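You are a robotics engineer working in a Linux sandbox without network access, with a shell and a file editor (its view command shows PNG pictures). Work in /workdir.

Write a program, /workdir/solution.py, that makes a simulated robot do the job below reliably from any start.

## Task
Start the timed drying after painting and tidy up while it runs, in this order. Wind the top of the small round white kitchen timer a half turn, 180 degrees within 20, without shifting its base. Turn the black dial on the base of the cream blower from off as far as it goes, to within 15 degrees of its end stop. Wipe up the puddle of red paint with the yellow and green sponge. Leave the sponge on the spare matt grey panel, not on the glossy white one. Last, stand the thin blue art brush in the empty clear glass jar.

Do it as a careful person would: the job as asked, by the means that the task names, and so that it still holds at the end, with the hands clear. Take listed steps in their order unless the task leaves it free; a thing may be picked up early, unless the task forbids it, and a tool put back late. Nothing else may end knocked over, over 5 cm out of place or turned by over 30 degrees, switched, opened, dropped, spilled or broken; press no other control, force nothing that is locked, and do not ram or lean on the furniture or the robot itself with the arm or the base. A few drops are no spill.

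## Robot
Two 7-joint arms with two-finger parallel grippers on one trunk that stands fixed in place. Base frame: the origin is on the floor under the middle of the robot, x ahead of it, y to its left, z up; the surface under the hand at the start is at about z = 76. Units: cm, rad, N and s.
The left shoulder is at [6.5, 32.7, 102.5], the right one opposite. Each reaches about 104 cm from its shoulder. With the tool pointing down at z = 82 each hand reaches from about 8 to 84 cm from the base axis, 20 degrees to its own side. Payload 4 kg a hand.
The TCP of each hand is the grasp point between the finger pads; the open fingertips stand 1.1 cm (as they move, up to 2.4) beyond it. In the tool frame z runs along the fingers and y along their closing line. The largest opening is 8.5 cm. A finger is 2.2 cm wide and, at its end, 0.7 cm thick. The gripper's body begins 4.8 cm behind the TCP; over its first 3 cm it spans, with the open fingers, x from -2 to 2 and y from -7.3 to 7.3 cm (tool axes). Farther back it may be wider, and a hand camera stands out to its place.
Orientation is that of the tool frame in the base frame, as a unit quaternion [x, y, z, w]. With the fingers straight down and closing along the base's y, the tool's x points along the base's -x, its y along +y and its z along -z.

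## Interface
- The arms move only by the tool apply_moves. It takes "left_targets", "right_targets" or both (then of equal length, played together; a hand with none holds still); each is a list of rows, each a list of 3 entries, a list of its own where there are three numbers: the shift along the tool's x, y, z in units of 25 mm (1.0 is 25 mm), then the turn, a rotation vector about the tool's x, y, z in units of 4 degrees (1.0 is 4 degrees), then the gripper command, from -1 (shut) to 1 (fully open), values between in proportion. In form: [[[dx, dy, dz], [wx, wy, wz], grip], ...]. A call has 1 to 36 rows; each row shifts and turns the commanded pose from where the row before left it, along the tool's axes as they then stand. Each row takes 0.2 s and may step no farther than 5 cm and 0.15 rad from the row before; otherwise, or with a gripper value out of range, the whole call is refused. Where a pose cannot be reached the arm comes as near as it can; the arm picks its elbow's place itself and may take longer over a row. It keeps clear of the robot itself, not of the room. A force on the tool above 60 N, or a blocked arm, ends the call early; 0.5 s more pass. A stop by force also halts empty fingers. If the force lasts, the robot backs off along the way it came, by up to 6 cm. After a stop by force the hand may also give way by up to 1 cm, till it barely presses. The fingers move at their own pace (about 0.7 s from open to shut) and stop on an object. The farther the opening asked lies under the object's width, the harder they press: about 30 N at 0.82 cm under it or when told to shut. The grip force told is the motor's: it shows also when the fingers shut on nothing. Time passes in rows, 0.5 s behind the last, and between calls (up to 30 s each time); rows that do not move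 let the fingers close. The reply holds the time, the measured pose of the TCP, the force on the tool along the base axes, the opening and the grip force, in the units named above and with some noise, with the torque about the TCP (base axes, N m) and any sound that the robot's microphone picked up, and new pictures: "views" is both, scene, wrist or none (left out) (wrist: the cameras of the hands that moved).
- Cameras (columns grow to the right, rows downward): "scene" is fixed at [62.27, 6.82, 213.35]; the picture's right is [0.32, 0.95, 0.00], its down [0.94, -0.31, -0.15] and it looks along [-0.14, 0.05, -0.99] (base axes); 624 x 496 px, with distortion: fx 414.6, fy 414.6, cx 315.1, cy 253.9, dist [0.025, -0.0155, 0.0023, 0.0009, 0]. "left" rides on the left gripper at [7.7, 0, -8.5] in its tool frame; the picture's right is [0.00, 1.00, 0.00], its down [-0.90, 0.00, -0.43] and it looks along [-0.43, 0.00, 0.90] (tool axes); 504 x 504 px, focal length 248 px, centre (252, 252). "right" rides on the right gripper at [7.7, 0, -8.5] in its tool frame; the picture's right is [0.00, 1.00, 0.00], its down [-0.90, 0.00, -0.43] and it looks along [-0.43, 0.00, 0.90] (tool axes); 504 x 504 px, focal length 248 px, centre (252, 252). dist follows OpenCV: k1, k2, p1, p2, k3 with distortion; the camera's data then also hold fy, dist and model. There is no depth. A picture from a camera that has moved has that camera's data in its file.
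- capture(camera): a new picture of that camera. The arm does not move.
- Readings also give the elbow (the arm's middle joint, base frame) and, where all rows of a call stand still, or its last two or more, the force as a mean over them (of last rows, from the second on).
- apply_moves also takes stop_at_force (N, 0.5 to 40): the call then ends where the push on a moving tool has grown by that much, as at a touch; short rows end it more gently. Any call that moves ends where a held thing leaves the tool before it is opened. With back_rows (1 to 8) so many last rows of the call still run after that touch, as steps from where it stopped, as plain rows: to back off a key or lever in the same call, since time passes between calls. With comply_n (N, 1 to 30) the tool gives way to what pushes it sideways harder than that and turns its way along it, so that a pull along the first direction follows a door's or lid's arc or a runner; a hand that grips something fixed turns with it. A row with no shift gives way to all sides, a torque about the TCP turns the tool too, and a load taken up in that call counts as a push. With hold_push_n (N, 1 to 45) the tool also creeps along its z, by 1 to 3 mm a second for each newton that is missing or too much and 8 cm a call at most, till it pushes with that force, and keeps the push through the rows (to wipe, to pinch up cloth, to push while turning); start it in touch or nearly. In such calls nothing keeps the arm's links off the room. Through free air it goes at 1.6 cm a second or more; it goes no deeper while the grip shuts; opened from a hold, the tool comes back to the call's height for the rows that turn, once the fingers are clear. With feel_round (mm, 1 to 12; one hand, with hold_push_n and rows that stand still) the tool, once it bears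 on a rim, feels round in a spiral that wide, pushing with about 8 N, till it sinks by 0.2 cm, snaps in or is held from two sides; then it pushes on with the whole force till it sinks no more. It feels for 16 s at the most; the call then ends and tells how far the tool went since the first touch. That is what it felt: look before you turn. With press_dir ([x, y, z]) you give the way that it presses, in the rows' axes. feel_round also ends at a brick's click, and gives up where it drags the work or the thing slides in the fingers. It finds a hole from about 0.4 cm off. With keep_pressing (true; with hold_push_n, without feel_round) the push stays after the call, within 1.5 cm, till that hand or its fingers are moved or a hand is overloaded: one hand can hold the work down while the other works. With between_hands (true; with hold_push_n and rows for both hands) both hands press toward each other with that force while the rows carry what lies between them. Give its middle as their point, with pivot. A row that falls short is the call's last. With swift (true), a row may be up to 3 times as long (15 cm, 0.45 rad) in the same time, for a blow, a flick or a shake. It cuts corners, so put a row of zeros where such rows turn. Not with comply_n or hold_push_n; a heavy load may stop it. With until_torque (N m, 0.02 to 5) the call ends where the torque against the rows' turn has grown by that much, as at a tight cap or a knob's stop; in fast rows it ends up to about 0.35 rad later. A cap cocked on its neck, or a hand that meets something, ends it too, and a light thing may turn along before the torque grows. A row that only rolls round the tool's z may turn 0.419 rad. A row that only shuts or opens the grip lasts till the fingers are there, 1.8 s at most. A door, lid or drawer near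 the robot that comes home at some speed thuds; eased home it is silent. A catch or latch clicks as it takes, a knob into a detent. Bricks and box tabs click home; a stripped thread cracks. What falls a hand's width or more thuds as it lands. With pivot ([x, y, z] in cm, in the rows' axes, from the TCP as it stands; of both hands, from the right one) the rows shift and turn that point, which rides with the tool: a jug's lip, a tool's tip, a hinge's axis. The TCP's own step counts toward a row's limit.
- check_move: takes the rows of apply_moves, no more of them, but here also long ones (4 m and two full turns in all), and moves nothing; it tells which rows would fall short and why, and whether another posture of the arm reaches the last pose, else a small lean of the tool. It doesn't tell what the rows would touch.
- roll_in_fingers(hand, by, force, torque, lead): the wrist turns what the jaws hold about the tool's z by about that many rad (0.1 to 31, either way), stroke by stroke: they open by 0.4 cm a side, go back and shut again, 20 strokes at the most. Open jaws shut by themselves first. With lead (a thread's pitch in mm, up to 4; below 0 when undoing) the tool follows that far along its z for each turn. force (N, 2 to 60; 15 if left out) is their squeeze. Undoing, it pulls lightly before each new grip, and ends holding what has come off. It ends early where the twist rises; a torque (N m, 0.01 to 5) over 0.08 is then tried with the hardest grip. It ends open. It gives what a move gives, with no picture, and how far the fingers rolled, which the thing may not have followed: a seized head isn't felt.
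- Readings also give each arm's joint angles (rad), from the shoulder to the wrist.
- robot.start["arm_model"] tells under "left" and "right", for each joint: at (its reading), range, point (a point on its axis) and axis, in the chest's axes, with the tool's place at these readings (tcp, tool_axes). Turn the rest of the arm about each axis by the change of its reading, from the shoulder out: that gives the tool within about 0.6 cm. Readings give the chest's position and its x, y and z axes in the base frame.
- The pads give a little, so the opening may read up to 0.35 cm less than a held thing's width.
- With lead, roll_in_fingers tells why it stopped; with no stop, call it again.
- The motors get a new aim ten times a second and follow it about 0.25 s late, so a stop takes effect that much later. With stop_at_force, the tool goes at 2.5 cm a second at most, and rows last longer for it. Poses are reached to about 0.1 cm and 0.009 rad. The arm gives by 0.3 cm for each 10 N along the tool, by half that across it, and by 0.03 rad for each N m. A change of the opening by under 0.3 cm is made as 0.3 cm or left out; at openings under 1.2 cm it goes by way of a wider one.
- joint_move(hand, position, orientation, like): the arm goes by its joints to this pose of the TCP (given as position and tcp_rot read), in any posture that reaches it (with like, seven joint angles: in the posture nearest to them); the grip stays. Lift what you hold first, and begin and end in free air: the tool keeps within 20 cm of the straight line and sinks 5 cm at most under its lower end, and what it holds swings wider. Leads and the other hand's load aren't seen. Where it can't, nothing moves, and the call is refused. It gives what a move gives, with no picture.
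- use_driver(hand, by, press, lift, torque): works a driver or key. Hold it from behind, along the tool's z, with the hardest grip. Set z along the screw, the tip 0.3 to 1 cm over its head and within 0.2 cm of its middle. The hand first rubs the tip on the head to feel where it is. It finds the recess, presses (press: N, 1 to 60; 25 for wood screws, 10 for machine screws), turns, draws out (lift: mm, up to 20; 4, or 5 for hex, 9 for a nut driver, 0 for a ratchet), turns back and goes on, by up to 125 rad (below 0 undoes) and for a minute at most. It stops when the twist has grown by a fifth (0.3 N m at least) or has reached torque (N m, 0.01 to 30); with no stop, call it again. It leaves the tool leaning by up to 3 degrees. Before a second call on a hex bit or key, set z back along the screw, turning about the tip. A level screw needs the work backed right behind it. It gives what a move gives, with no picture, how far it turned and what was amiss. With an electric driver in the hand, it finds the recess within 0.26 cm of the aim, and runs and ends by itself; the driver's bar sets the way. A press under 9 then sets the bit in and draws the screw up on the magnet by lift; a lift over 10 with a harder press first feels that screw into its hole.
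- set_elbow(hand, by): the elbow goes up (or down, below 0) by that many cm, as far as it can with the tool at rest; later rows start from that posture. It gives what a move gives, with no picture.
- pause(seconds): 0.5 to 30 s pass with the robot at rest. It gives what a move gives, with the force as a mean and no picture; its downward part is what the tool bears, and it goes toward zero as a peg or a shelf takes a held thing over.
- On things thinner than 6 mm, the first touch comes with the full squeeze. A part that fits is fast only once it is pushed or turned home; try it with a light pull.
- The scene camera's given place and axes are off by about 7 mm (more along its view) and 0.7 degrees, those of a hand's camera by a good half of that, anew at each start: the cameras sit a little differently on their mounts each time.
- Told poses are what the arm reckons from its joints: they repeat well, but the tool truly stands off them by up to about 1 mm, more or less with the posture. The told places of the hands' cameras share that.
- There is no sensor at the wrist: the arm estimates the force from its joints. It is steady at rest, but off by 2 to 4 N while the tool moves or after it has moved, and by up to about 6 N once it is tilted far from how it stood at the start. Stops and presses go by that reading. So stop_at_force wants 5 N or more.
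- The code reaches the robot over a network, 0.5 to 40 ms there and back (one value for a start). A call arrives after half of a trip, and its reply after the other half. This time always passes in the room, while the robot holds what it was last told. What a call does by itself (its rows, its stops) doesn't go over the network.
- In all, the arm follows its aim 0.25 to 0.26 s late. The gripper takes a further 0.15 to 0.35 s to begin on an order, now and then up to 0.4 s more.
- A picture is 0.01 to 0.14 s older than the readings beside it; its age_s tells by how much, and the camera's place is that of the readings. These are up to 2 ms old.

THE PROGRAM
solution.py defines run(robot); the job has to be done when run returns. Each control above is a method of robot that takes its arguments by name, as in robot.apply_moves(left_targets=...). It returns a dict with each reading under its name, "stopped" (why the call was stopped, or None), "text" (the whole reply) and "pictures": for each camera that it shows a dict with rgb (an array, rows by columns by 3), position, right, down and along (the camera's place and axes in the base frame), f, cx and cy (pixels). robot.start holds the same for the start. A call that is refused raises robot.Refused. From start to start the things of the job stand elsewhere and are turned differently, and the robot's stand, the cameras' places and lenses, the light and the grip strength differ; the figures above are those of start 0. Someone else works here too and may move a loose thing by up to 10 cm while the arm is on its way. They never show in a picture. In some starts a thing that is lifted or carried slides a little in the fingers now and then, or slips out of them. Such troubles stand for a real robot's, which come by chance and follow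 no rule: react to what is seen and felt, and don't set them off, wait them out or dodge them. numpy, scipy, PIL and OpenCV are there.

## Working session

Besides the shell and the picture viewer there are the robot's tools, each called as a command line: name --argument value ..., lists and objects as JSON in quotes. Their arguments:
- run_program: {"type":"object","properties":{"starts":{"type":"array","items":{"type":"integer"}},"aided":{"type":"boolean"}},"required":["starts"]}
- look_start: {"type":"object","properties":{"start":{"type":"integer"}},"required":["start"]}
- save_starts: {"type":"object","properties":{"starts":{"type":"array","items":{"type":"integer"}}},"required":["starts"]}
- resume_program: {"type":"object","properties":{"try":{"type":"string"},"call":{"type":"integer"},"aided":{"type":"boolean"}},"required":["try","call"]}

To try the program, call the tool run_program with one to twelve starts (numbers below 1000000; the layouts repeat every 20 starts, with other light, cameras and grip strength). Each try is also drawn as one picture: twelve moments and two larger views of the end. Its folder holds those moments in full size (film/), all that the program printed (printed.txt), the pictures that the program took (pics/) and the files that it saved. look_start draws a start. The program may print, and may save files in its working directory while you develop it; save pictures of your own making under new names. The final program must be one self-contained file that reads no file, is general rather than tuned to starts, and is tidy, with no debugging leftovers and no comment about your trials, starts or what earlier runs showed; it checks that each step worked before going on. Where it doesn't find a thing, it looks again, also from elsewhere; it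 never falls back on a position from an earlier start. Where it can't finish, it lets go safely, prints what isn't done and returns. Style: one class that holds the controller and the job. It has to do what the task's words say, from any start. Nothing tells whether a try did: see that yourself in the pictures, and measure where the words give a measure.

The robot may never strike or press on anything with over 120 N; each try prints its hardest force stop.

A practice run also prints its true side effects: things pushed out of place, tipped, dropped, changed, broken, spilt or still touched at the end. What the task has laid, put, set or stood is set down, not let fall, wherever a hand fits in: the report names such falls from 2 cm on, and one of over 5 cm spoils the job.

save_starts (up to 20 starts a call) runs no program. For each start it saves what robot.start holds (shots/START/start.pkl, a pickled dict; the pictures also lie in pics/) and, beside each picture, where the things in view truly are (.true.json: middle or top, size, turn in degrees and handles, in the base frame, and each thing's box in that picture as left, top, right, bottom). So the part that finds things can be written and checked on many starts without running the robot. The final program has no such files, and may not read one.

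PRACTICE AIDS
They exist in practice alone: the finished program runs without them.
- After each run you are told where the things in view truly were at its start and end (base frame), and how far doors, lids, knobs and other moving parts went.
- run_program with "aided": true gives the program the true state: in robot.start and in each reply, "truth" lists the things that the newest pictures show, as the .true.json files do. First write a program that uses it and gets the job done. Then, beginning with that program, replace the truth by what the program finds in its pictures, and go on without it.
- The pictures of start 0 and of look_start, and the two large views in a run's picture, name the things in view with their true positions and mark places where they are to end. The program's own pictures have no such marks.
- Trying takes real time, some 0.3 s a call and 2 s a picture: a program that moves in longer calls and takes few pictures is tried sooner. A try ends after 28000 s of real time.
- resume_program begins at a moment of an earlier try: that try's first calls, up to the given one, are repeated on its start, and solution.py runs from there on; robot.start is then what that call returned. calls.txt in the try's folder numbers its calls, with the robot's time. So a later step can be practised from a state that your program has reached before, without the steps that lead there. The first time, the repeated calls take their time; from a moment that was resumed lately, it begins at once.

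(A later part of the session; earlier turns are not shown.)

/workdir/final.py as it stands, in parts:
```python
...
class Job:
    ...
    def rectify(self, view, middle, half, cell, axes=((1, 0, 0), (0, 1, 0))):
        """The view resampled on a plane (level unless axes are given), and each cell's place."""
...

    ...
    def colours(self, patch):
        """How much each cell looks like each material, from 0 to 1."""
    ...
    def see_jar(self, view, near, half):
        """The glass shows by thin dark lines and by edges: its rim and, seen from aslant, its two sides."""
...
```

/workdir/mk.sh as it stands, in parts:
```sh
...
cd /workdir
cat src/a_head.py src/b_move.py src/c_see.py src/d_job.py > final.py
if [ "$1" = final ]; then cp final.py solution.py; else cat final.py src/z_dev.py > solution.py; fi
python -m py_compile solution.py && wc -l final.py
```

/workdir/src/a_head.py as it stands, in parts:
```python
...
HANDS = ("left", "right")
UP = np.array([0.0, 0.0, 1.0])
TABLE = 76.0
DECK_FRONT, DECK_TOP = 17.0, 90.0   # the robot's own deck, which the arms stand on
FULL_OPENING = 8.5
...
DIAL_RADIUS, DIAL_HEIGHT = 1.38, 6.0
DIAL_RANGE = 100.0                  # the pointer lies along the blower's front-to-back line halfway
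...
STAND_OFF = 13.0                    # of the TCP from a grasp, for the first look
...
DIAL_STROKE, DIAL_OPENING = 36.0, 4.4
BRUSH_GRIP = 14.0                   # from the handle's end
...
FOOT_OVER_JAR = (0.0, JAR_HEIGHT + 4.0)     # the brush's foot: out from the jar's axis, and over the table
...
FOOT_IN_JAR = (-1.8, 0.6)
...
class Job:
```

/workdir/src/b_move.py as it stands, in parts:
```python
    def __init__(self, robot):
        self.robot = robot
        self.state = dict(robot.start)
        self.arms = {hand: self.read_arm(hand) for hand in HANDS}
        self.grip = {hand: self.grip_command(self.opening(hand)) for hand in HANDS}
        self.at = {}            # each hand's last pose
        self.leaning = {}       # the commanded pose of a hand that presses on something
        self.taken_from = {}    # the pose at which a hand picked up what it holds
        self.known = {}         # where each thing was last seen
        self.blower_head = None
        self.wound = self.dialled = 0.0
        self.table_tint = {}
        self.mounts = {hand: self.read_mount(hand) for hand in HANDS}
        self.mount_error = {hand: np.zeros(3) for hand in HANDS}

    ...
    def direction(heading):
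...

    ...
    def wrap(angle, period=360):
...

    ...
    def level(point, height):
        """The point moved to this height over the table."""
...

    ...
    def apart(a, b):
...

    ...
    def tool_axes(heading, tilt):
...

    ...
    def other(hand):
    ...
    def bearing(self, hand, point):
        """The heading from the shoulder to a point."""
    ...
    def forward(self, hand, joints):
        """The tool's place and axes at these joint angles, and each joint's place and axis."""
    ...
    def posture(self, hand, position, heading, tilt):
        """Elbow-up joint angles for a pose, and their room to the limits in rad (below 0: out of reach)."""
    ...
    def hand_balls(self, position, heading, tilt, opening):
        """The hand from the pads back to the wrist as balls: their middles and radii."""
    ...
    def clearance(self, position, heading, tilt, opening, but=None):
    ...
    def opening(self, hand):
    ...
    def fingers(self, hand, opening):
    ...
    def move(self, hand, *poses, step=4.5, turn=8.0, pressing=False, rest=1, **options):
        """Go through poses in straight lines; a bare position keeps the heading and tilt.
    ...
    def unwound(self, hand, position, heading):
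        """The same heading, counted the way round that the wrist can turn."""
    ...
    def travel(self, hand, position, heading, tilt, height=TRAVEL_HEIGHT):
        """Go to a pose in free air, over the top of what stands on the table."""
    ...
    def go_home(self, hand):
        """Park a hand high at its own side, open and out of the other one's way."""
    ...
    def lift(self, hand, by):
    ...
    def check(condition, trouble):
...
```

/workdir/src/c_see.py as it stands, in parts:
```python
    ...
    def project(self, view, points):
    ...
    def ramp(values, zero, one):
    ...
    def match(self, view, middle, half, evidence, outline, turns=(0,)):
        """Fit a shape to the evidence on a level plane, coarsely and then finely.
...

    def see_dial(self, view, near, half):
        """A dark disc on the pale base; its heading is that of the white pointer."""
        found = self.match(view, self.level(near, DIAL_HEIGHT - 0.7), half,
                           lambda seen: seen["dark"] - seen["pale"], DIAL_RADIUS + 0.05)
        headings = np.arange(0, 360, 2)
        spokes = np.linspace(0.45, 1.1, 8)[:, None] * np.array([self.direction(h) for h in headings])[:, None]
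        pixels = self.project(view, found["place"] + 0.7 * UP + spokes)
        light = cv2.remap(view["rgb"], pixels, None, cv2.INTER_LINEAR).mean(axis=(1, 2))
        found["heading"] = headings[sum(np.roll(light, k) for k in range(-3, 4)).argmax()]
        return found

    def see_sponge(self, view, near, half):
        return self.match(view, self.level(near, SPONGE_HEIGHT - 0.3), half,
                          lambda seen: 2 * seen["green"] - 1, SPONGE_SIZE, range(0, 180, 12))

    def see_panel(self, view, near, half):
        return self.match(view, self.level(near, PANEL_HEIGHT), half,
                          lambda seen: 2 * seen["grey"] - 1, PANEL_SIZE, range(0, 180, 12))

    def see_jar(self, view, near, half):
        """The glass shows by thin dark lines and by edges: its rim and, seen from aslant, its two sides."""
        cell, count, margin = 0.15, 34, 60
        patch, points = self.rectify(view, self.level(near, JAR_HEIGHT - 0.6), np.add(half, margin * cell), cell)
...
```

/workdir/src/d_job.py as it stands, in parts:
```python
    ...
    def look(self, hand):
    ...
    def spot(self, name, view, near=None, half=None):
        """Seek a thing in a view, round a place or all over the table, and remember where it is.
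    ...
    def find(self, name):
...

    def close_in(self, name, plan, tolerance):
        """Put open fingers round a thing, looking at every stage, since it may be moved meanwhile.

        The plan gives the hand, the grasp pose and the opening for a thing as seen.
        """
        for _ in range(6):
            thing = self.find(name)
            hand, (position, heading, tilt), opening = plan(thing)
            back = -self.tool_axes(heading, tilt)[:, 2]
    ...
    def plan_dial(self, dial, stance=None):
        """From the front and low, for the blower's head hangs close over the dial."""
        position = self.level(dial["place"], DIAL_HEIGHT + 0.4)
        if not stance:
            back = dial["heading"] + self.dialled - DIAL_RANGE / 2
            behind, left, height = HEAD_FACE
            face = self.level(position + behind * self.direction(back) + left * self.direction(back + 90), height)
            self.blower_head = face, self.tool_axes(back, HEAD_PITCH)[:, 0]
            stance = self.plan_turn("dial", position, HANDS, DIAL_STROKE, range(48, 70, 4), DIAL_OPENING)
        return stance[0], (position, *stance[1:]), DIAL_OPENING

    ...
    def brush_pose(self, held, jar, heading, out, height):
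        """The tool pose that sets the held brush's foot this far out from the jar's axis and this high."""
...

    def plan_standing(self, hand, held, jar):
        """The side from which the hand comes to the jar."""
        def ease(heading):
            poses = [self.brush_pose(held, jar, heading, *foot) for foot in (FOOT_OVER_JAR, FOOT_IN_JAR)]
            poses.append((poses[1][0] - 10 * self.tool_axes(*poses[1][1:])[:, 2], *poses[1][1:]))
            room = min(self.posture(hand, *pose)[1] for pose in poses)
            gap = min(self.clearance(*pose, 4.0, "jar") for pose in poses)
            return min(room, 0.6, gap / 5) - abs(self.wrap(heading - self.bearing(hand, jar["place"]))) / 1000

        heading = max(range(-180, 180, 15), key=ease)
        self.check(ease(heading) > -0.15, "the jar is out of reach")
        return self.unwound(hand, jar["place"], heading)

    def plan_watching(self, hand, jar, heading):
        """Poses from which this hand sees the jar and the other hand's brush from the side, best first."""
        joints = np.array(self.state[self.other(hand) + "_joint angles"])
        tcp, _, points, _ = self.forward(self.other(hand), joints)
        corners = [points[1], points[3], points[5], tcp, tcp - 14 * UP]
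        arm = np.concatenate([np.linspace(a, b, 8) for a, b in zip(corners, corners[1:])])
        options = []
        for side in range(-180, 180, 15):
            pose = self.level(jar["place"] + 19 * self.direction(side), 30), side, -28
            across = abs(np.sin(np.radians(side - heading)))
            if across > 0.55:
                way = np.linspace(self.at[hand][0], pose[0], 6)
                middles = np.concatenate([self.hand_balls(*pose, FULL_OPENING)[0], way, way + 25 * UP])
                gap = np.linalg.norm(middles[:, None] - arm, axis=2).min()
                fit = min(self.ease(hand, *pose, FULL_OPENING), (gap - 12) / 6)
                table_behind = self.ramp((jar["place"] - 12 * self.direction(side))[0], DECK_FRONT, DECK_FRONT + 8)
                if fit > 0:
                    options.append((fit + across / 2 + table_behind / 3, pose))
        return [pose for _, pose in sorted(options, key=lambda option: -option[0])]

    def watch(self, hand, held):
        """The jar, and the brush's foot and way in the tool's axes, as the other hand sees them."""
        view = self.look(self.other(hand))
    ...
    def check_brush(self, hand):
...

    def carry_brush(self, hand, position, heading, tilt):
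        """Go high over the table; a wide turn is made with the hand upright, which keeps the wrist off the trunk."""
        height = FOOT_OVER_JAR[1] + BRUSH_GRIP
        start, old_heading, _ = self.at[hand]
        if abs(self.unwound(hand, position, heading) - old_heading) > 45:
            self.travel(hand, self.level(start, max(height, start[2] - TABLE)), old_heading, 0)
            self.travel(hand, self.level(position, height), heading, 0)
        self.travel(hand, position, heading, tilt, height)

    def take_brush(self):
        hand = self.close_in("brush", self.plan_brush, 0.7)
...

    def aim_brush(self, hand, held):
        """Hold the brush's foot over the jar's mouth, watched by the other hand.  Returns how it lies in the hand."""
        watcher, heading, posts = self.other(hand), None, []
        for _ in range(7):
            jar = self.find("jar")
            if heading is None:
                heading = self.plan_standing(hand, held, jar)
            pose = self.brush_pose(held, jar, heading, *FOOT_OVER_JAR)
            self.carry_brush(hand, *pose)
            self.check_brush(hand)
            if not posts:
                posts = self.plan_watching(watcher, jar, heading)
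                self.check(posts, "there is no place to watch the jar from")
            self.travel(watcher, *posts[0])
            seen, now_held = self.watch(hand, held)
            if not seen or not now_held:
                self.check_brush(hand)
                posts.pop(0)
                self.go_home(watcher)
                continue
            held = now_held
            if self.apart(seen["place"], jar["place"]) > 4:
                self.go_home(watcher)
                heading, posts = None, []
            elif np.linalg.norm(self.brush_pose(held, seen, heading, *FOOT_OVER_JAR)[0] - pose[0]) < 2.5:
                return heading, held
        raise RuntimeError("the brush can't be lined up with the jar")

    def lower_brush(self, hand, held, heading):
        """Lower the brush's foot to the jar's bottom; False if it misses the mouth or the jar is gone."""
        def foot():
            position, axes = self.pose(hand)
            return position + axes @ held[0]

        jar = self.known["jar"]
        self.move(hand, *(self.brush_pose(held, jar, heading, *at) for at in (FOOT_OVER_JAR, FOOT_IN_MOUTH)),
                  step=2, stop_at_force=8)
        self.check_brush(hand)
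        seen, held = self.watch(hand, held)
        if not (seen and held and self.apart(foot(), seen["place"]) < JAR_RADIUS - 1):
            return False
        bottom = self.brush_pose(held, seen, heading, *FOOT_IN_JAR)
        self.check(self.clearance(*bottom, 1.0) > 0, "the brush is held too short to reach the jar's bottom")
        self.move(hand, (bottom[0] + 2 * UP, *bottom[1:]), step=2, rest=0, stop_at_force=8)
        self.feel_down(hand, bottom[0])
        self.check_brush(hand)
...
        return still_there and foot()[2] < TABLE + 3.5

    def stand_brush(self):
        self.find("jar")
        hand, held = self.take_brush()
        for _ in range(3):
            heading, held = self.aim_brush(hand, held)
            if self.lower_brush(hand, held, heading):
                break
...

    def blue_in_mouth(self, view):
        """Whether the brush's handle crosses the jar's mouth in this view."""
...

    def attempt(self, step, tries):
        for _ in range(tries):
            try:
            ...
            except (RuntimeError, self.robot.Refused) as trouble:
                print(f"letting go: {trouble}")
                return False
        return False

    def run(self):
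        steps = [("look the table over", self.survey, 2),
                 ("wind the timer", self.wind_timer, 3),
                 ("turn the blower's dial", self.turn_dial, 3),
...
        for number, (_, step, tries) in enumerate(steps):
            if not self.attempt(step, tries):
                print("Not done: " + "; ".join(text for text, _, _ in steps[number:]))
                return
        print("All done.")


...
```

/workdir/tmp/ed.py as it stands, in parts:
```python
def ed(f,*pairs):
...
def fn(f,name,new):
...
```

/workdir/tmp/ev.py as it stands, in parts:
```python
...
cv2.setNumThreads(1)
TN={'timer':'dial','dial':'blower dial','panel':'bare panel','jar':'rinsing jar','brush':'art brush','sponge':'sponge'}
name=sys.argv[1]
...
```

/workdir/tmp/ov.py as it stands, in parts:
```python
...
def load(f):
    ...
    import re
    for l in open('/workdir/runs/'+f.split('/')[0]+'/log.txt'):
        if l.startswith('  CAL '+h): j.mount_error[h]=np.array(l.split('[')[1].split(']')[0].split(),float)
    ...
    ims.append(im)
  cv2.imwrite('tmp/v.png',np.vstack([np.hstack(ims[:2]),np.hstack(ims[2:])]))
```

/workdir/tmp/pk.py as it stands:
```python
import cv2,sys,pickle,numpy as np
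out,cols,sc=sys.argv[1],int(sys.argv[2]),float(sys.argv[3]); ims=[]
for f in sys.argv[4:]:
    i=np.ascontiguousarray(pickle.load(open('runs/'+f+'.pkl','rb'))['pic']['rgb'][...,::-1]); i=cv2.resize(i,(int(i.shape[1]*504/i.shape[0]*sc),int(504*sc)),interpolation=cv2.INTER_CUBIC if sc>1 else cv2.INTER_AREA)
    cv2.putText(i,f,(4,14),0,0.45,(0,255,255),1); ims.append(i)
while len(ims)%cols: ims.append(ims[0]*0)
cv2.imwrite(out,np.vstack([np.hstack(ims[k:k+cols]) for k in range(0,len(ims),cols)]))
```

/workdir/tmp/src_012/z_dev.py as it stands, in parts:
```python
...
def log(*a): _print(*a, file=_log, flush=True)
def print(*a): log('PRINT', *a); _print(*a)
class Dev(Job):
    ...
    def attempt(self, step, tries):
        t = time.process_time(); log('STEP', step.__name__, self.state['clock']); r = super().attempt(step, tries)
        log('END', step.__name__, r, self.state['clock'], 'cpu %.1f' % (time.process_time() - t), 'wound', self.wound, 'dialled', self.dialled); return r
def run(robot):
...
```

```bash
cd /workdir; python tmp/pk.py tmp/m.png 3 1 013_start14/v36 013_start14/v37 013_start13/v09 013_start13/v15 013_start13/v16 013_start13/v17; python - <<'E'
import sys; sys.path.insert(0,'tmp')
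from ov import *
j,v,d,T=load('013_start14/v37'); print(j.see_jar(v,(44.05,20.4),0.6), j.see_jar(v,(44.05,20.4),13))
E
tmp/L 013_start13 'STEP turn' | head -20
```

```text
{'place': array([44.2, 20.1, 84.9]), 'score': np.float64(0.5470573268789615)} {'place': array([44.2, 20.1, 84.9]), 'score': np.float64(0.5470573268789615)}
STEP turn_dial 106.1
 t=110.6 l n=13 p=[81.83 3.91 90.38] h=10.4 t=51.8 F=[-4.8, 3.4, 0.6] w=8.48 g=0.0 
 t=111.9 l n=1 p=[81.83 3.91 90.39] h=10.4 t=51.9 F=[-4.8, 3.5, 0.6] w=4.4 g=0.0 
 LOOK v15 left  {'base': -105.0}
 SPOT dial v15 [91.75 5.8 ] s=0.88 h=12 err [-0.05 -0.1 ]
 t=113.6 l n=5 p=[88.27 5.22 85.14] h=10.6 t=52.0 F=[-5.9, 3.2, -0.6] w=4.4 g=0.1 
 LOOK v16 left  {'base': -105.0}
 SPOT dial v16 [91.72 5.84] s=0.88 h=10 err [-0.08 -0.06]
 t=114.3 l n=1 p=[88.24 5.16 85.25] h=9.9 t=51.9 F=[-5.1, 2.1, -0.8] w=4.4 g=0.1 
 t=117.0 l n=11 p=[91.71 5.86 82.23] h=10.5 t=51.9 F=[-6.0, 3.8, 0.7] w=4.4 g=0.1 {'stop_at_force': 6} 
 LOOK v17 left  {'base': -105.0}
 SPOT dial v17 [92.92 4.52] s=0.44 h=186 err [ 1.12 -1.38]
 t=119.0 l n=7 p=[81.62 3.9 90.38] h=10.3 t=52.1 F=[-4.4, 2.7, -0.1] w=4.4 g=0.1 
PRINT turn_dial: the dial is out of reach
 t=121.5 l n=1 p=[81.63 3.9 90.36] h=10.3 t=52.1 F=[-4.3, 2.7, -0.1] w=6.88 g=0.0 
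 t=122.6 l n=3 p=[81.63 3.94 95.09] h=10.4 t=52.0 F=[-6.1, 4.3, 0.5] w=6.88 g=0.0 
 t=126.9 l n=19 p=[ 37.98 53.98 112.01] h=20.1 t=0.1 F=[0.2, 0.7, 1.1] w=6.88 g=0.0 
 t=128.0 l n=1 p=[ 38. 53.98 111.96] h=20.1 t=0.1 F=[-1.0, 0.5, 1.1] w=8.48 g=0.0 
 t=128.9 r n=2 p=[ 37.99 -54.04 112. ] h=-20.3 t=-0.1 F=[1.0, 2.2, 1.6] w=8.52 g=0.0 
PRINT turn_dial: the dial is out of reach
```

View /workdir/tmp/m.png

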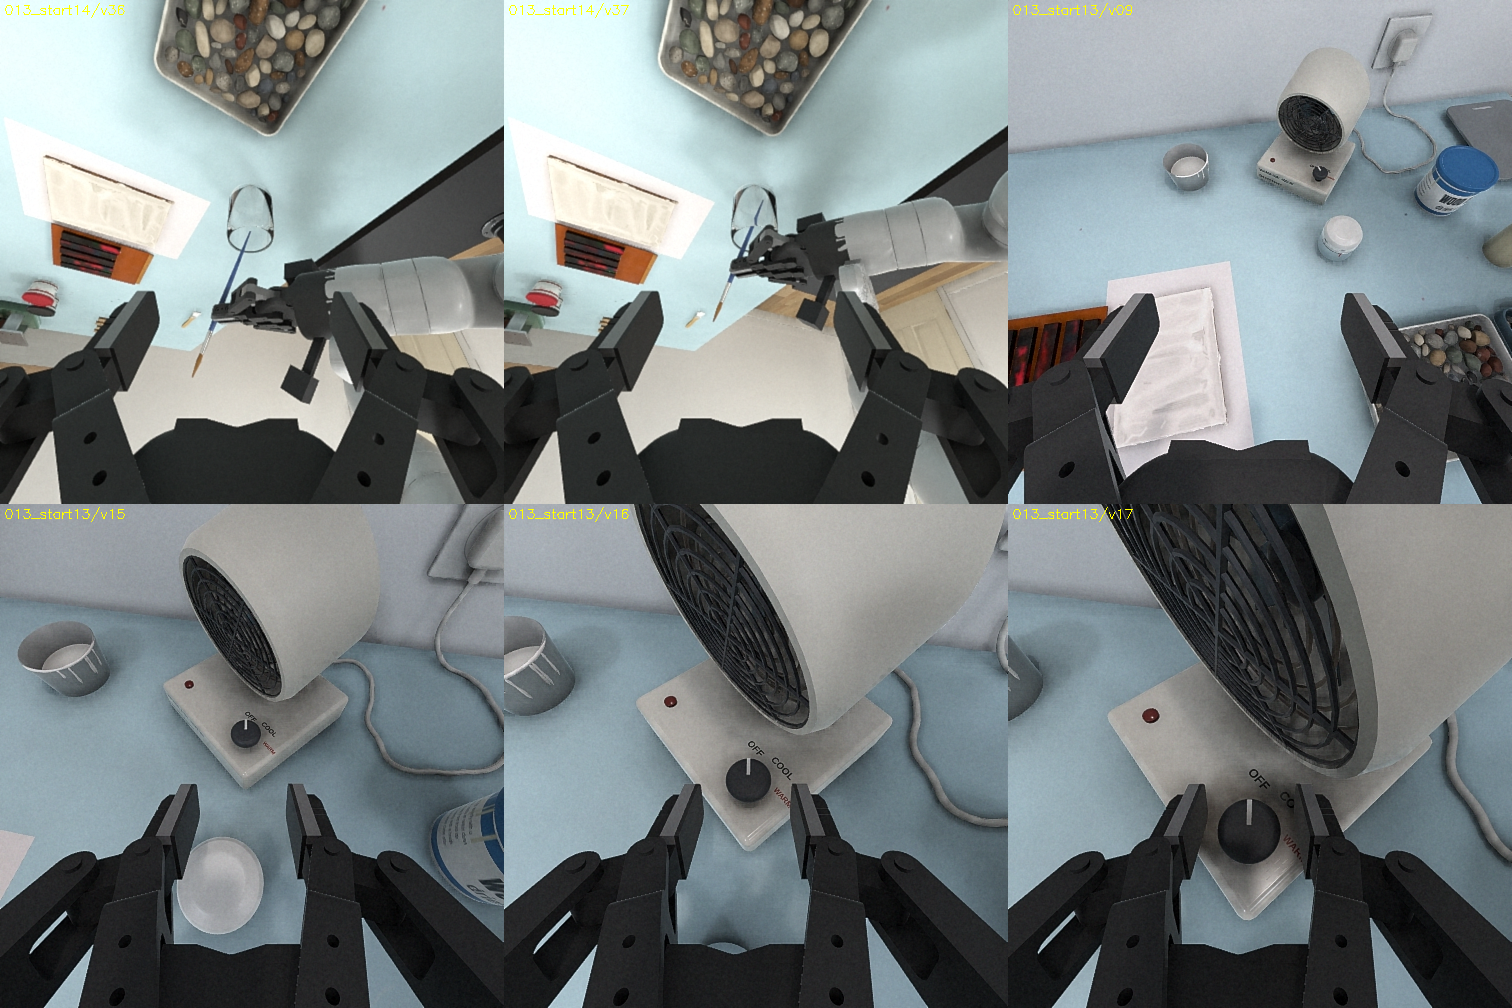

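```bash
cd /workdir; cat > tmp/d1.py <<'E'
import sys,glob,re; sys.path.insert(0,'tmp')
from ov import *
ims=[]
for run in sorted(glob.glob('runs/01[23]_*')):
    L=open(run+'/log.txt').read(); seg=L[L.find('STEP turn_dial'):L.find('END turn_dial')]
    vs=re.findall(r'SPOT dial (v\d+) (.*)',seg)
    print(run[5:],' '.join(re.search(r's=(\S+)',b).group(1) if 's=' in b else 'None' for a,b in vs))
    f=run[5:]+'/'+vs[2][0]; j,v,d,T=load(f); c=np.array(T['blower dial']['centre'])
    patch,P=j.rectify(v,j.level(c,5.3),4,0.04); S=j.colours(patch); r=np.linalg.norm((P-c)[...,:2],axis=2)
    for nm,m in (('in',r<1.2),('out',(r>1.6)&(r<2.2))):
        x=patch[m]+.02; print('    ',nm,'g',np.percentile(x[:,1],[10,50,90]),'w-c',np.percentile(np.log(x[:,0]/x[:,2]),[10,50,90]),end='')
    print()
    ims.append(np.vstack([np.uint8(np.clip(patch[...,::-1]*200,0,255)),cv2.cvtColor(np.uint8((S['dark']-S['pale']+1)*127),cv2.COLOR_GRAY2BGR)]))
cv2.imwrite('tmp/v.png',np.vstack([np.hstack(ims[:7]),np.hstack(ims[7:14])]))
E
python tmp/d1.py
```

```text
012_start10 0.86 0.90 0.48 0.50 0.50 0.49 0.47
     in g [0.25 0.31 0.36] w-c [0.02 0.05 0.07]     out g [0.4  0.58 0.97] w-c [0.1  0.15 0.17]
012_start11 0.85 0.87 0.66 0.66 0.70 0.66 0.68
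     in g [0.32 0.38 0.44] w-c [0.03 0.05 0.08]     out g [0.47 0.68 0.98] w-c [0.13 0.18 0.24]
012_start4 0.86 0.90 0.56 0.60 0.61 0.61 0.58
     in g [0.29 0.36 0.41] w-c [0.14 0.2  0.23]     out g [0.41 0.62 0.88] w-c [0.25 0.31 0.36]
012_start7 0.86 0.89 0.67 0.65 0.67 0.70 0.67
     in g [0.32 0.39 0.44] w-c [0.07 0.1  0.13]     out g [0.47 0.68 1.04] w-c [0.16 0.21 0.25]
012_start8 0.85 0.87 0.65 0.66 0.64 0.66 0.64
     in g [0.31 0.37 0.41] w-c [0.15 0.19 0.23]     out g [0.36 0.63 0.93] w-c [0.26 0.3  0.34]
012_start9 0.86 0.88 0.66 0.64 0.65 0.66 0.67
     in g [0.32 0.37 0.43] w-c [0.13 0.17 0.2 ]     out g [0.42 0.66 0.98] w-c [0.25 0.28 0.31]
013_start12 0.87 0.88 0.63 0.62 0.62 0.62 0.61
     in g [0.31 0.36 0.41] w-c [0.11 0.13 0.15]     out g [0.4  0.63 0.93] w-c [0.21 0.24 0.26]
013_start13 0.88 0.88 0.44
     in g [0.2  0.27 0.3 ] w-c [0.09 0.13 0.17]     out g [0.3  0.46 0.71] w-c [0.19 0.25 0.3 ]
013_start14 0.85 0.90 0.59 0.60 0.62 0.63 0.63
     in g [0.27 0.35 0.4 ] w-c [0.08 0.12 0.14]     out g [0.43 0.63 0.97] w-c [0.19 0.23 0.25]
013_start15 0.83 0.87 0.65 0.69 0.65 0.68 0.65
     in g [0.29 0.39 0.45] w-c [0.09 0.12 0.15]     out g [0.37 0.63 0.98] w-c [0.18 0.23 0.26]
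013_start16 0.85 0.86 0.66 0.66 0.69 0.68 0.66
     in g [0.33 0.39 0.45] w-c [0.02 0.04 0.08]     out g [0.48 0.7  0.96] w-c [0.11 0.16 0.26]
013_start17 0.83 0.86 0.66 0.68 0.65 0.68 0.65
     in g [0.31 0.37 0.42] w-c [0.1  0.12 0.14]     out g [0.46 0.67 1.  ] w-c [0.2  0.24 0.27]
013_start18 0.86 0.89 0.64 0.63 0.62 0.64 0.65
     in g [0.29 0.37 0.43] w-c [0.15 0.18 0.2 ]     out g [0.33 0.64 0.98] w-c [0.24 0.28 0.31]
013_start19 0.84 0.87 0.69 0.68 0.72 0.70 0.67
     in g [0.32 0.38 0.44] w-c [0.08 0.11 0.13]     out g [0.48 0.69 1.03] w-c [0.2  0.23 0.26]
```

View /workdir/tmp/v.png

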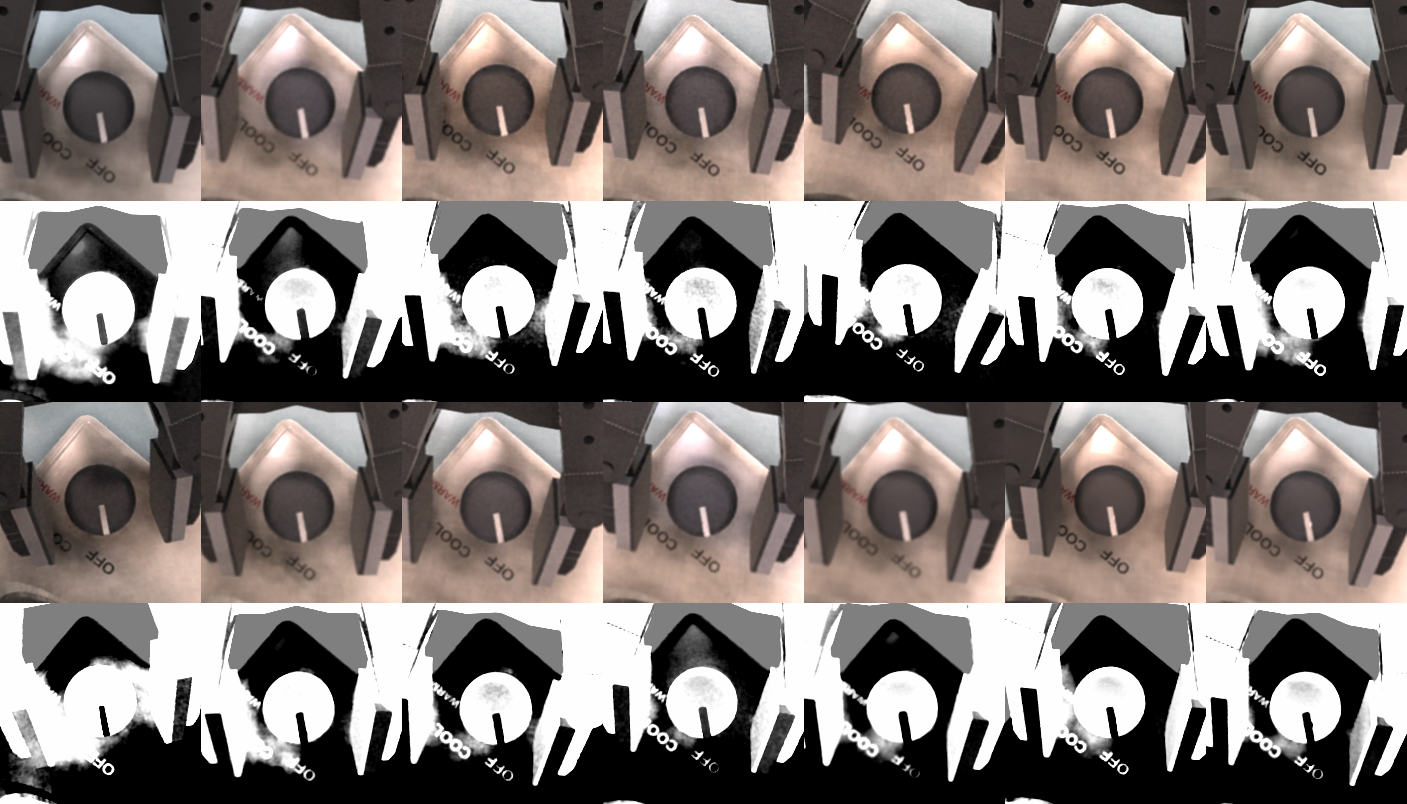

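```bash
cd /workdir; cat > tmp/e.py <<'E'
from ed import *
fn('c_see.py','see_dial','''
    def see_dial(self, view, near, half):
        """A dark disc on the pale base; its heading is that of the white pointer.

        Between the fingers the base lies in shade, and the step in brightness round the disc tells it.
        """
        middle, headings = self.level(near, DIAL_HEIGHT - 0.7), np.arange(0, 360, 2)
        ways = np.array([self.direction(heading) for heading in headings])

        def light(points):
            return cv2.remap(view["rgb"], self.project(view, points), None, cv2.INTER_LINEAR).mean(axis=2) + 0.02

        if np.max(half) > 2:
            found = self.match(view, middle, half, lambda seen: seen["dark"] - seen["pale"], DIAL_RADIUS + 0.05)
        else:
            places = self.rectify(view, middle, half, 0.06)[1].reshape(-1, 3)
            inner, outer = (light(places[:, None] + (DIAL_RADIUS + out) * ways[::3]) for out in (-0.12, 0.2))
            scores = (np.log(outer / inner) / 0.25).clip(-1, 1).mean(axis=1)
            found = {"place": places[scores > scores.max() - 0.05].mean(axis=0), "score": scores.max()}
        spokes = light(found["place"] + 0.7 * UP + np.linspace(0.45, 1.1, 8)[:, None] * ways[:, None]).mean(axis=1)
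        return {**found, "heading": headings[sum(np.roll(spokes, k) for k in range(-3, 4)).argmax()]}
''')
ed('a_head.py','''        self.wound = self.dialled = 0.0
''','''        self.dial_off = None    # the pointer's heading before it was first turned
        self.wound = 0.0
        self.sides_tried = []   # at the jar: the headings of the holding and of the watching hand
''')
ed('z_dev.py',"'dialled', self.dialled","'dialled', self.dial_off is not None and 'dial' in self.known and self.dialled()")
ed('d_job.py',
'''            back = dial["heading"] + self.dialled - DIAL_RANGE / 2
''','''            back = (dial["heading"] if self.dial_off is None else self.dial_off) - DIAL_RANGE / 2
''')
fn('d_job.py','turn_dial','''
    def dialled(self):
        return self.wrap(self.dial_off - self.known["dial"]["heading"])

    def turn_dial(self):
        """Turn clockwise in strokes until the pointer goes no farther."""
        hand = self.close_in("dial", self.plan_dial, 0.6)
        position, heading, tilt = self.at[hand]
        if self.dial_off is None:
            self.dial_off = self.known["dial"]["heading"]
        try:
            for _ in range(6):
                before = self.dialled()
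                stroke = np.clip(DIAL_RANGE + 6 - before, 12, DIAL_STROKE)
                self.fingers(hand, 0)
                self.check(abs(self.opening(hand) - 2 * DIAL_RADIUS) < 0.6, "the dial isn't in the fingers")
                self.move(hand, (position, heading - stroke, tilt), turn=5, pressing=True)
                self.fingers(hand, DIAL_OPENING)
                self.move(hand, (position, heading, tilt))
                self.check(self.spot("dial", self.look(hand), position, 1.5), "the dial went out of sight")
                if self.dialled() > DIAL_RANGE * (0.85 if self.dialled() - before < stroke / 2 else 1.14):
                    break
            else:
                raise RuntimeError("the dial did not come to its stop")
        finally:
            self.fingers(hand, DIAL_OPENING)
            self.move(hand, position - STAND_OFF * self.pose(hand)[1][:, 2], step=3)
        self.go_home(hand)
''')
fn('d_job.py','plan_watching','')
fn('d_job.py','plan_standing','''
    def plan_standing(self, hand, held, jar):
        """The side from which the hand comes to the jar, and the pose from which the other hand watches it."""
        watcher, sides = self.other(hand), range(-180, 180, 15)
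        posts = [(self.level(jar["place"] + 19 * self.direction(side), 30), side, -28) for side in sides]
        posts = [(self.ease(watcher, *post, FULL_OPENING), post) for post in posts]
        options = []
        for heading in sides:
            poses = [self.brush_pose(held, jar, heading, *foot) for foot in (FOOT_OVER_JAR, FOOT_IN_JAR)]
            poses.append((poses[1][0] - 10 * self.tool_axes(*poses[1][1:])[:, 2], *poses[1][1:]))
            joints, rooms = zip(*(self.posture(hand, *pose) for pose in poses))
            room = min(*rooms, 0.5, *(self.clearance(*pose, 4.0, "jar") / 5 for pose in poses))
            room -= abs(self.wrap(heading - self.bearing(hand, jar["place"]))) / 1500
            for ease, post in posts:
                ahead, across, _ = self.direction(post[1] - heading)
                ease = min(ease, (self.arms_apart(hand, joints[0], post) - 12) / 6)
                if room > -0.1 and ease > 0 and abs(across) > 0.55:
                    behind_jar = jar["place"] - 12 * self.direction(post[1])
                    sight = abs(across) + ahead / 3 + self.ramp(behind_jar[0], DECK_FRONT, DECK_FRONT + 8) / 2
                    repeats = sum((heading == tried[0]) + (post[1] == tried[1]) for tried in self.sides_tried)
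                    options.append((room + ease / 5 + sight / 10 - repeats / 8, heading, post))
        self.check(options, "the jar is out of reach")
        _, heading, post = max(options, key=lambda option: option[0])
        self.sides_tried.append((heading, post[1]))
        return self.unwound(hand, jar["place"], heading), post

    def arms_apart(self, hand, joints, post):
        """How far an arm and its brush stay from the other hand on that one's way to a pose."""
        tcp, _, points, _ = self.forward(hand, joints)
        corners = [points[1], points[3], points[5], tcp, tcp - BRUSH_GRIP * UP]
        arm = np.concatenate([np.linspace(a, b, 8) for a, b in zip(corners, corners[1:])])
        way = np.linspace(self.at[self.other(hand)][0], post[0], 8)
        middles = np.concatenate([self.hand_balls(*post, FULL_OPENING)[0], way, way + 25 * UP])
        return np.linalg.norm(middles[:, None] - arm, axis=2).min()
''')
fn('d_job.py','carry_brush','''
    def carry_brush(self, hand, position, heading, tilt):
        """Go high over the table; in a wide turn the hand is upright, which keeps the wrist off the trunk."""
        height = FOOT_OVER_JAR[1] + BRUSH_GRIP
        start, old_heading, _ = self.at[hand]
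        if abs(self.unwound(hand, position, heading) - old_heading) > 45:
            self.travel(hand, self.level(start, max(height, start[2] - TABLE)), old_heading, 0)
            self.travel(hand, self.level(position, height), heading, 0)
        self.travel(hand, position, heading, tilt, height)
''')
fn('d_job.py','aim_brush','''
    def aim_brush(self, hand, held):
        """Hold the brush's foot over the jar's mouth.  Returns the hand's heading and how the brush lies in it."""
        watcher, post = self.other(hand), None
        for _ in range(6):
            jar = self.known["jar"]
            if not post:
                self.go_home(watcher)
                heading, post = self.plan_standing(hand, held, jar)
            pose = self.brush_pose(held, jar, heading, *FOOT_OVER_JAR)
            self.carry_brush(hand, *pose)
            self.check_brush(hand)
            self.travel(watcher, *post)
            seen, now_held = self.watch(hand, held)
            self.check_brush(hand)
            held = now_held or held
            if not (seen and now_held) or self.apart(seen["place"], jar["place"]) > 4:
                post = None
            elif np.linalg.norm(self.brush_pose(held, seen, heading, *FOOT_OVER_JAR)[0] - pose[0]) < 2.5:
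                return heading, held
        raise RuntimeError("the brush can't be lined up with the jar")
''')
ed('d_job.py',
'''        still_there = self.see_jar(self.look(self.other(hand)), seen["place"], 0.6)["score"] > 0.55 * seen["score"]
        return still_there and foot()[2] < TABLE + 3.5
''','''        self.spot("jar", self.look(self.other(hand)), seen["place"], 13)
        return self.apart(self.known["jar"]["place"], seen["place"]) < 2 and foot()[2] < TABLE + 3.5
''')
fn('d_job.py','stand_brush','''
    def guide_brush(self, hand, held):
        for _ in range(3):
            heading, held = self.aim_brush(hand, held)
            if self.lower_brush(hand, held, heading):
                return
            over = self.brush_pose(held, self.known["jar"], heading, *FOOT_OVER_JAR)[0]
            self.lift(hand, over[2] - self.pose(hand)[0][2])
        raise RuntimeError("the brush doesn't go into the jar")

    def stand_brush(self):
        hand = "left" if self.find("jar")["place"][1] > -5 else "right"
        self.go_home(self.other(hand))
        self.look_down(hand, "jar")
        self.find("jar")
        hand, held = self.take_brush()
        try:
            self.guide_brush(hand, held)
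        except RuntimeError:
            slid_in = self.opening(hand) < 0.3 and self.apart(self.pose(hand)[0], self.known["jar"]["place"]) < 7
            if not slid_in:
                raise
        self.fingers(hand, 4.0)
        del self.taken_from[hand]
        position, axes = self.pose(hand)
        self.move(hand, position - 10 * axes[:, 2], step=2)
        self.check(all(self.blue_in_mouth(self.look(each)) for each in HANDS), "the brush doesn't stand in the jar")
''')
ed('d_job.py',
'''    def close_in(self, name, plan, tolerance):''','''    def look_down(self, hand, name):
        """Look at a thing from above, and forget its place if it isn't about there any more."""
        place = self.find(name)["place"]
        self.travel(hand, self.level(place, 28), 0, 4)
        view = self.look(hand)
        if not self.spot(name, view, place, 12):
            del self.known[name]
        return view

    def close_in(self, name, plan, tolerance):''',
'''    def attempt(self, step, tries):
        for _ in range(tries):''','''    def attempt(self, step, name, tries):
        """Try a step; after a mishap, clear the hands and seek its thing anew."""
        for _ in range(tries):''',
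'''                print(f"letting go: {trouble}")
                return False
''','''                print(f"letting go: {trouble}")
                return False
            self.known.pop(name, None)
''',
'''        steps = [("look the table over", self.survey, 2),
                 ("wind the timer", self.wind_timer, 3),
                 ("turn the blower's dial", self.turn_dial, 3),
                 ("wipe up the paint", self.wipe_puddle, 6),
                 ("leave the sponge on the grey panel", self.put_sponge_away, 6),
                 ("stand the brush in the jar", self.stand_brush, 7)]
        for number, (_, step, tries) in enumerate(steps):
            if not self.attempt(step, tries):
                print("Not done: " + "; ".join(text for text, _, _ in steps[number:]))
''','''        steps = [("look the table over", self.survey, None, 2),
                 ("wind the timer", self.wind_timer, "timer", 3),
                 ("turn the blower's dial", self.turn_dial, "dial", 3),
                 ("wipe up the paint", self.wipe_puddle, "sponge", 6),
                 ("leave the sponge on the grey panel", self.put_sponge_away, "sponge", 6),
                 ("stand the brush in the jar", self.stand_brush, "brush", 7)]
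        for number, (_, *step) in enumerate(steps):
            if not self.attempt(*step):
                print("Not done: " + "; ".join(text for text, *_ in steps[number:]))
''')
ed('z_dev.py','def attempt(self, step, tries):','def attempt(self, step, name, tries):','super().attempt(step, tries)','super().attempt(step, name, tries)')
E
(cd tmp; python e.py); ./mk.sh; grep -h INMOUTH runs/01[0-3]*/log.txt | sort | uniq -c
cat > tmp/d2.py <<'E'
import sys,glob,re; sys.path.insert(0,'tmp')
from ov import *
for run in sorted(glob.glob('runs/01[23]_*')):
    L=open(run+'/log.txt').read(); seg=L[L.find('STEP turn_dial'):L.find('END turn_dial')]; o=''
    for a,b in re.findall(r'SPOT dial (v\d+) (.*)',seg)[2:]:
        j,v,d,T=load(run[5:]+'/'+a); c=np.array(T['blower dial']['centre']); s=j.see_dial(v,c+[.5,-.5,0],2); e=(s['place']-c)[:2]
        o+=' | %.2f e%.2f h%d'%(s['score'],np.hypot(*e),s['heading'])
    print(run[5:],o)
E
python tmp/d2.py
cat > tmp/t8.py <<'E'
import sys; sys.path.insert(0,'tmp')
from ov import *
from multiprocessing import Pool
import time
def one(a):
    j=Job(types.SimpleNamespace(start=pickle.load(open('/workdir/shots/1/start.pkl','rb'))))
    j.at={'right':(np.array([38,-54,112.]),-20,0),'left':(np.array([38,54,112.]),20,0)}
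    x,y=a; o='%3d %3d '%(x,y); jar={'place':np.array([x,y,84.9])}; j.known['jar']=jar
    for t in (0,24,-12):
        w=np.array([np.cos(np.radians(t)),0,np.sin(np.radians(t))]); held=(np.array([0,0,2.3])-14*w,w); j.sides_tried=[]
        for k in range(2 if t==0 else 1):
            try:
                t0=time.process_time(); h,p=j.plan_standing('left',held,jar)
                o+='| h%4d room %.2f side%4d ease %.1f '%(h,min(j.posture('left',*j.brush_pose(held,jar,h,*f))[1] for f in (FOOT_IN_JAR,FOOT_OVER_JAR)),p[1],j.ease('right',*p,8.5))
            except RuntimeError as e: o+='| %-33s'%'none'
    return o+' %.1fs'%(time.process_time()-t0)
for l in Pool(8).map(one,[(x,y) for x in (24,30,36,44,50) for y in (0,10,20,30,38,48,56)]): print(l)
E
python tmp/t8.py
```

```text
1096 final.py
     34   INMOUTH True
012_start10  | 0.93 e0.29 h12 | 0.93 e0.34 h332 | 0.96 e0.40 h292 | 1.00 e0.27 h266 | 1.00 e0.38 h266
012_start11  | 0.93 e0.11 h12 | 0.93 e0.15 h330 | 0.97 e0.20 h292 | 0.98 e0.14 h264 | 0.99 e0.20 h264
012_start4  | 0.93 e0.16 h10 | 0.93 e0.14 h330 | 0.97 e0.19 h292 | 1.00 e0.24 h264 | 1.00 e0.19 h264
012_start7  | 0.93 e0.15 h12 | 0.93 e0.15 h332 | 0.99 e0.25 h290 | 1.00 e0.17 h266 | 0.99 e0.28 h266
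012_start8  | 0.95 e0.10 h12 | 0.93 e0.13 h332 | 0.96 e0.07 h294 | 1.00 e0.14 h268 | 1.00 e0.13 h266
012_start9  | 0.93 e0.13 h10 | 0.93 e0.08 h332 | 0.98 e0.15 h296 | 1.00 e0.09 h264 | 1.00 e0.14 h264
013_start12  | 0.94 e0.12 h12 | 0.93 e0.17 h334 | 0.98 e0.12 h296 | 1.00 e0.13 h266 | 1.00 e0.10 h264
013_start13  | 0.94 e0.09 h10
013_start14  | 0.94 e0.21 h10 | 0.93 e0.21 h332 | 0.99 e0.24 h294 | 0.99 e0.37 h264 | 1.00 e0.25 h264
013_start15  | 0.95 e0.33 h12 | 0.93 e0.33 h332 | 0.95 e0.47 h292 | 0.97 e0.47 h266 | 0.96 e0.43 h264
013_start16  | 0.94 e0.06 h10 | 0.93 e0.04 h332 | 0.97 e0.04 h296 | 0.99 e0.04 h264 | 1.00 e0.06 h266
013_start17  | 0.93 e0.17 h12 | 0.92 e0.20 h330 | 0.95 e0.18 h292 | 0.98 e0.15 h268 | 0.99 e0.23 h264
013_start18  | 0.93 e0.17 h12 | 0.93 e0.10 h334 | 0.96 e0.14 h296 | 1.00 e0.08 h266 | 1.00 e0.07 h264
013_start19  | 0.94 e0.15 h12 | 0.93 e0.26 h332 | 0.99 e0.20 h294 | 1.00 e0.22 h272 | 1.00 e0.24 h264Traceback (most recent call last):
  File "/workdir/tmp/e.py", line 24, in <module>
    ed('a_head.py','''        self.wound = self.dialled = 0.0
    ~~^^^^^^^^^^^^^^^^^^^^^^^^^^^^^^^^^^^^^^^^^^^^^^^^^^^^^^^
    ''','''        self.dial_off = None    # the pointer's heading before it was first turned
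    ^^^^^^^^^^^^^^^^^^^^^^^^^^^^^^^^^^^^^^^^^^^^^^^^^^^^^^^^^^^^^^^^^^^^^^^^^^^^^^^^^^^^^^^^^
            self.wound = 0.0
            ^^^^^^^^^^^^^^^^
            self.sides_tried = []   # at the jar: the headings of the holding and of the watching hand
            ^^^^^^^^^^^^^^^^^^^^^^^^^^^^^^^^^^^^^^^^^^^^^^^^^^^^^^^^^^^^^^^^^^^^^^^^^^^^^^^^^^^^^^^^^^
    ''')
    ^^^^
  File "/workdir/tmp/ed.py", line 4, in ed
    assert s.count(a)==1,(f,s.count(a),a)
           ^^^^^^^^^^^^^
AssertionError: ('a_head.py', 0, '        self.wound = self.dialled = 0.0\n')
multiprocessing.pool.RemoteTraceback: 
"""
Traceback (most recent call last):
  File "/workdir/tmp/t8.py", line 13, in one
    t0=time.process_time(); h,p=j.plan_standing('left',held,jar)
                            ^^^
TypeError: cannot unpack non-iterable numpy.float64 object
"""

The above exception was the direct cause of the following exception:

Traceback (most recent call last):
  File "/workdir/tmp/t8.py", line 17, in <module>
    for l in Pool(8).map(one,[(x,y) for x in (24,30,36,44,50) for y in (0,10,20,30,38,48,56)]): print(l)
             ~~~~~~~~~~~^^^^^^^^^^^^^^^^^^^^^^^^^^^^^^^^^^^^^^^^^^^^^^^^^^^^^^^^^^^^^^^^^^^^^^
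TypeError: cannot unpack non-iterable numpy.float64 object
```

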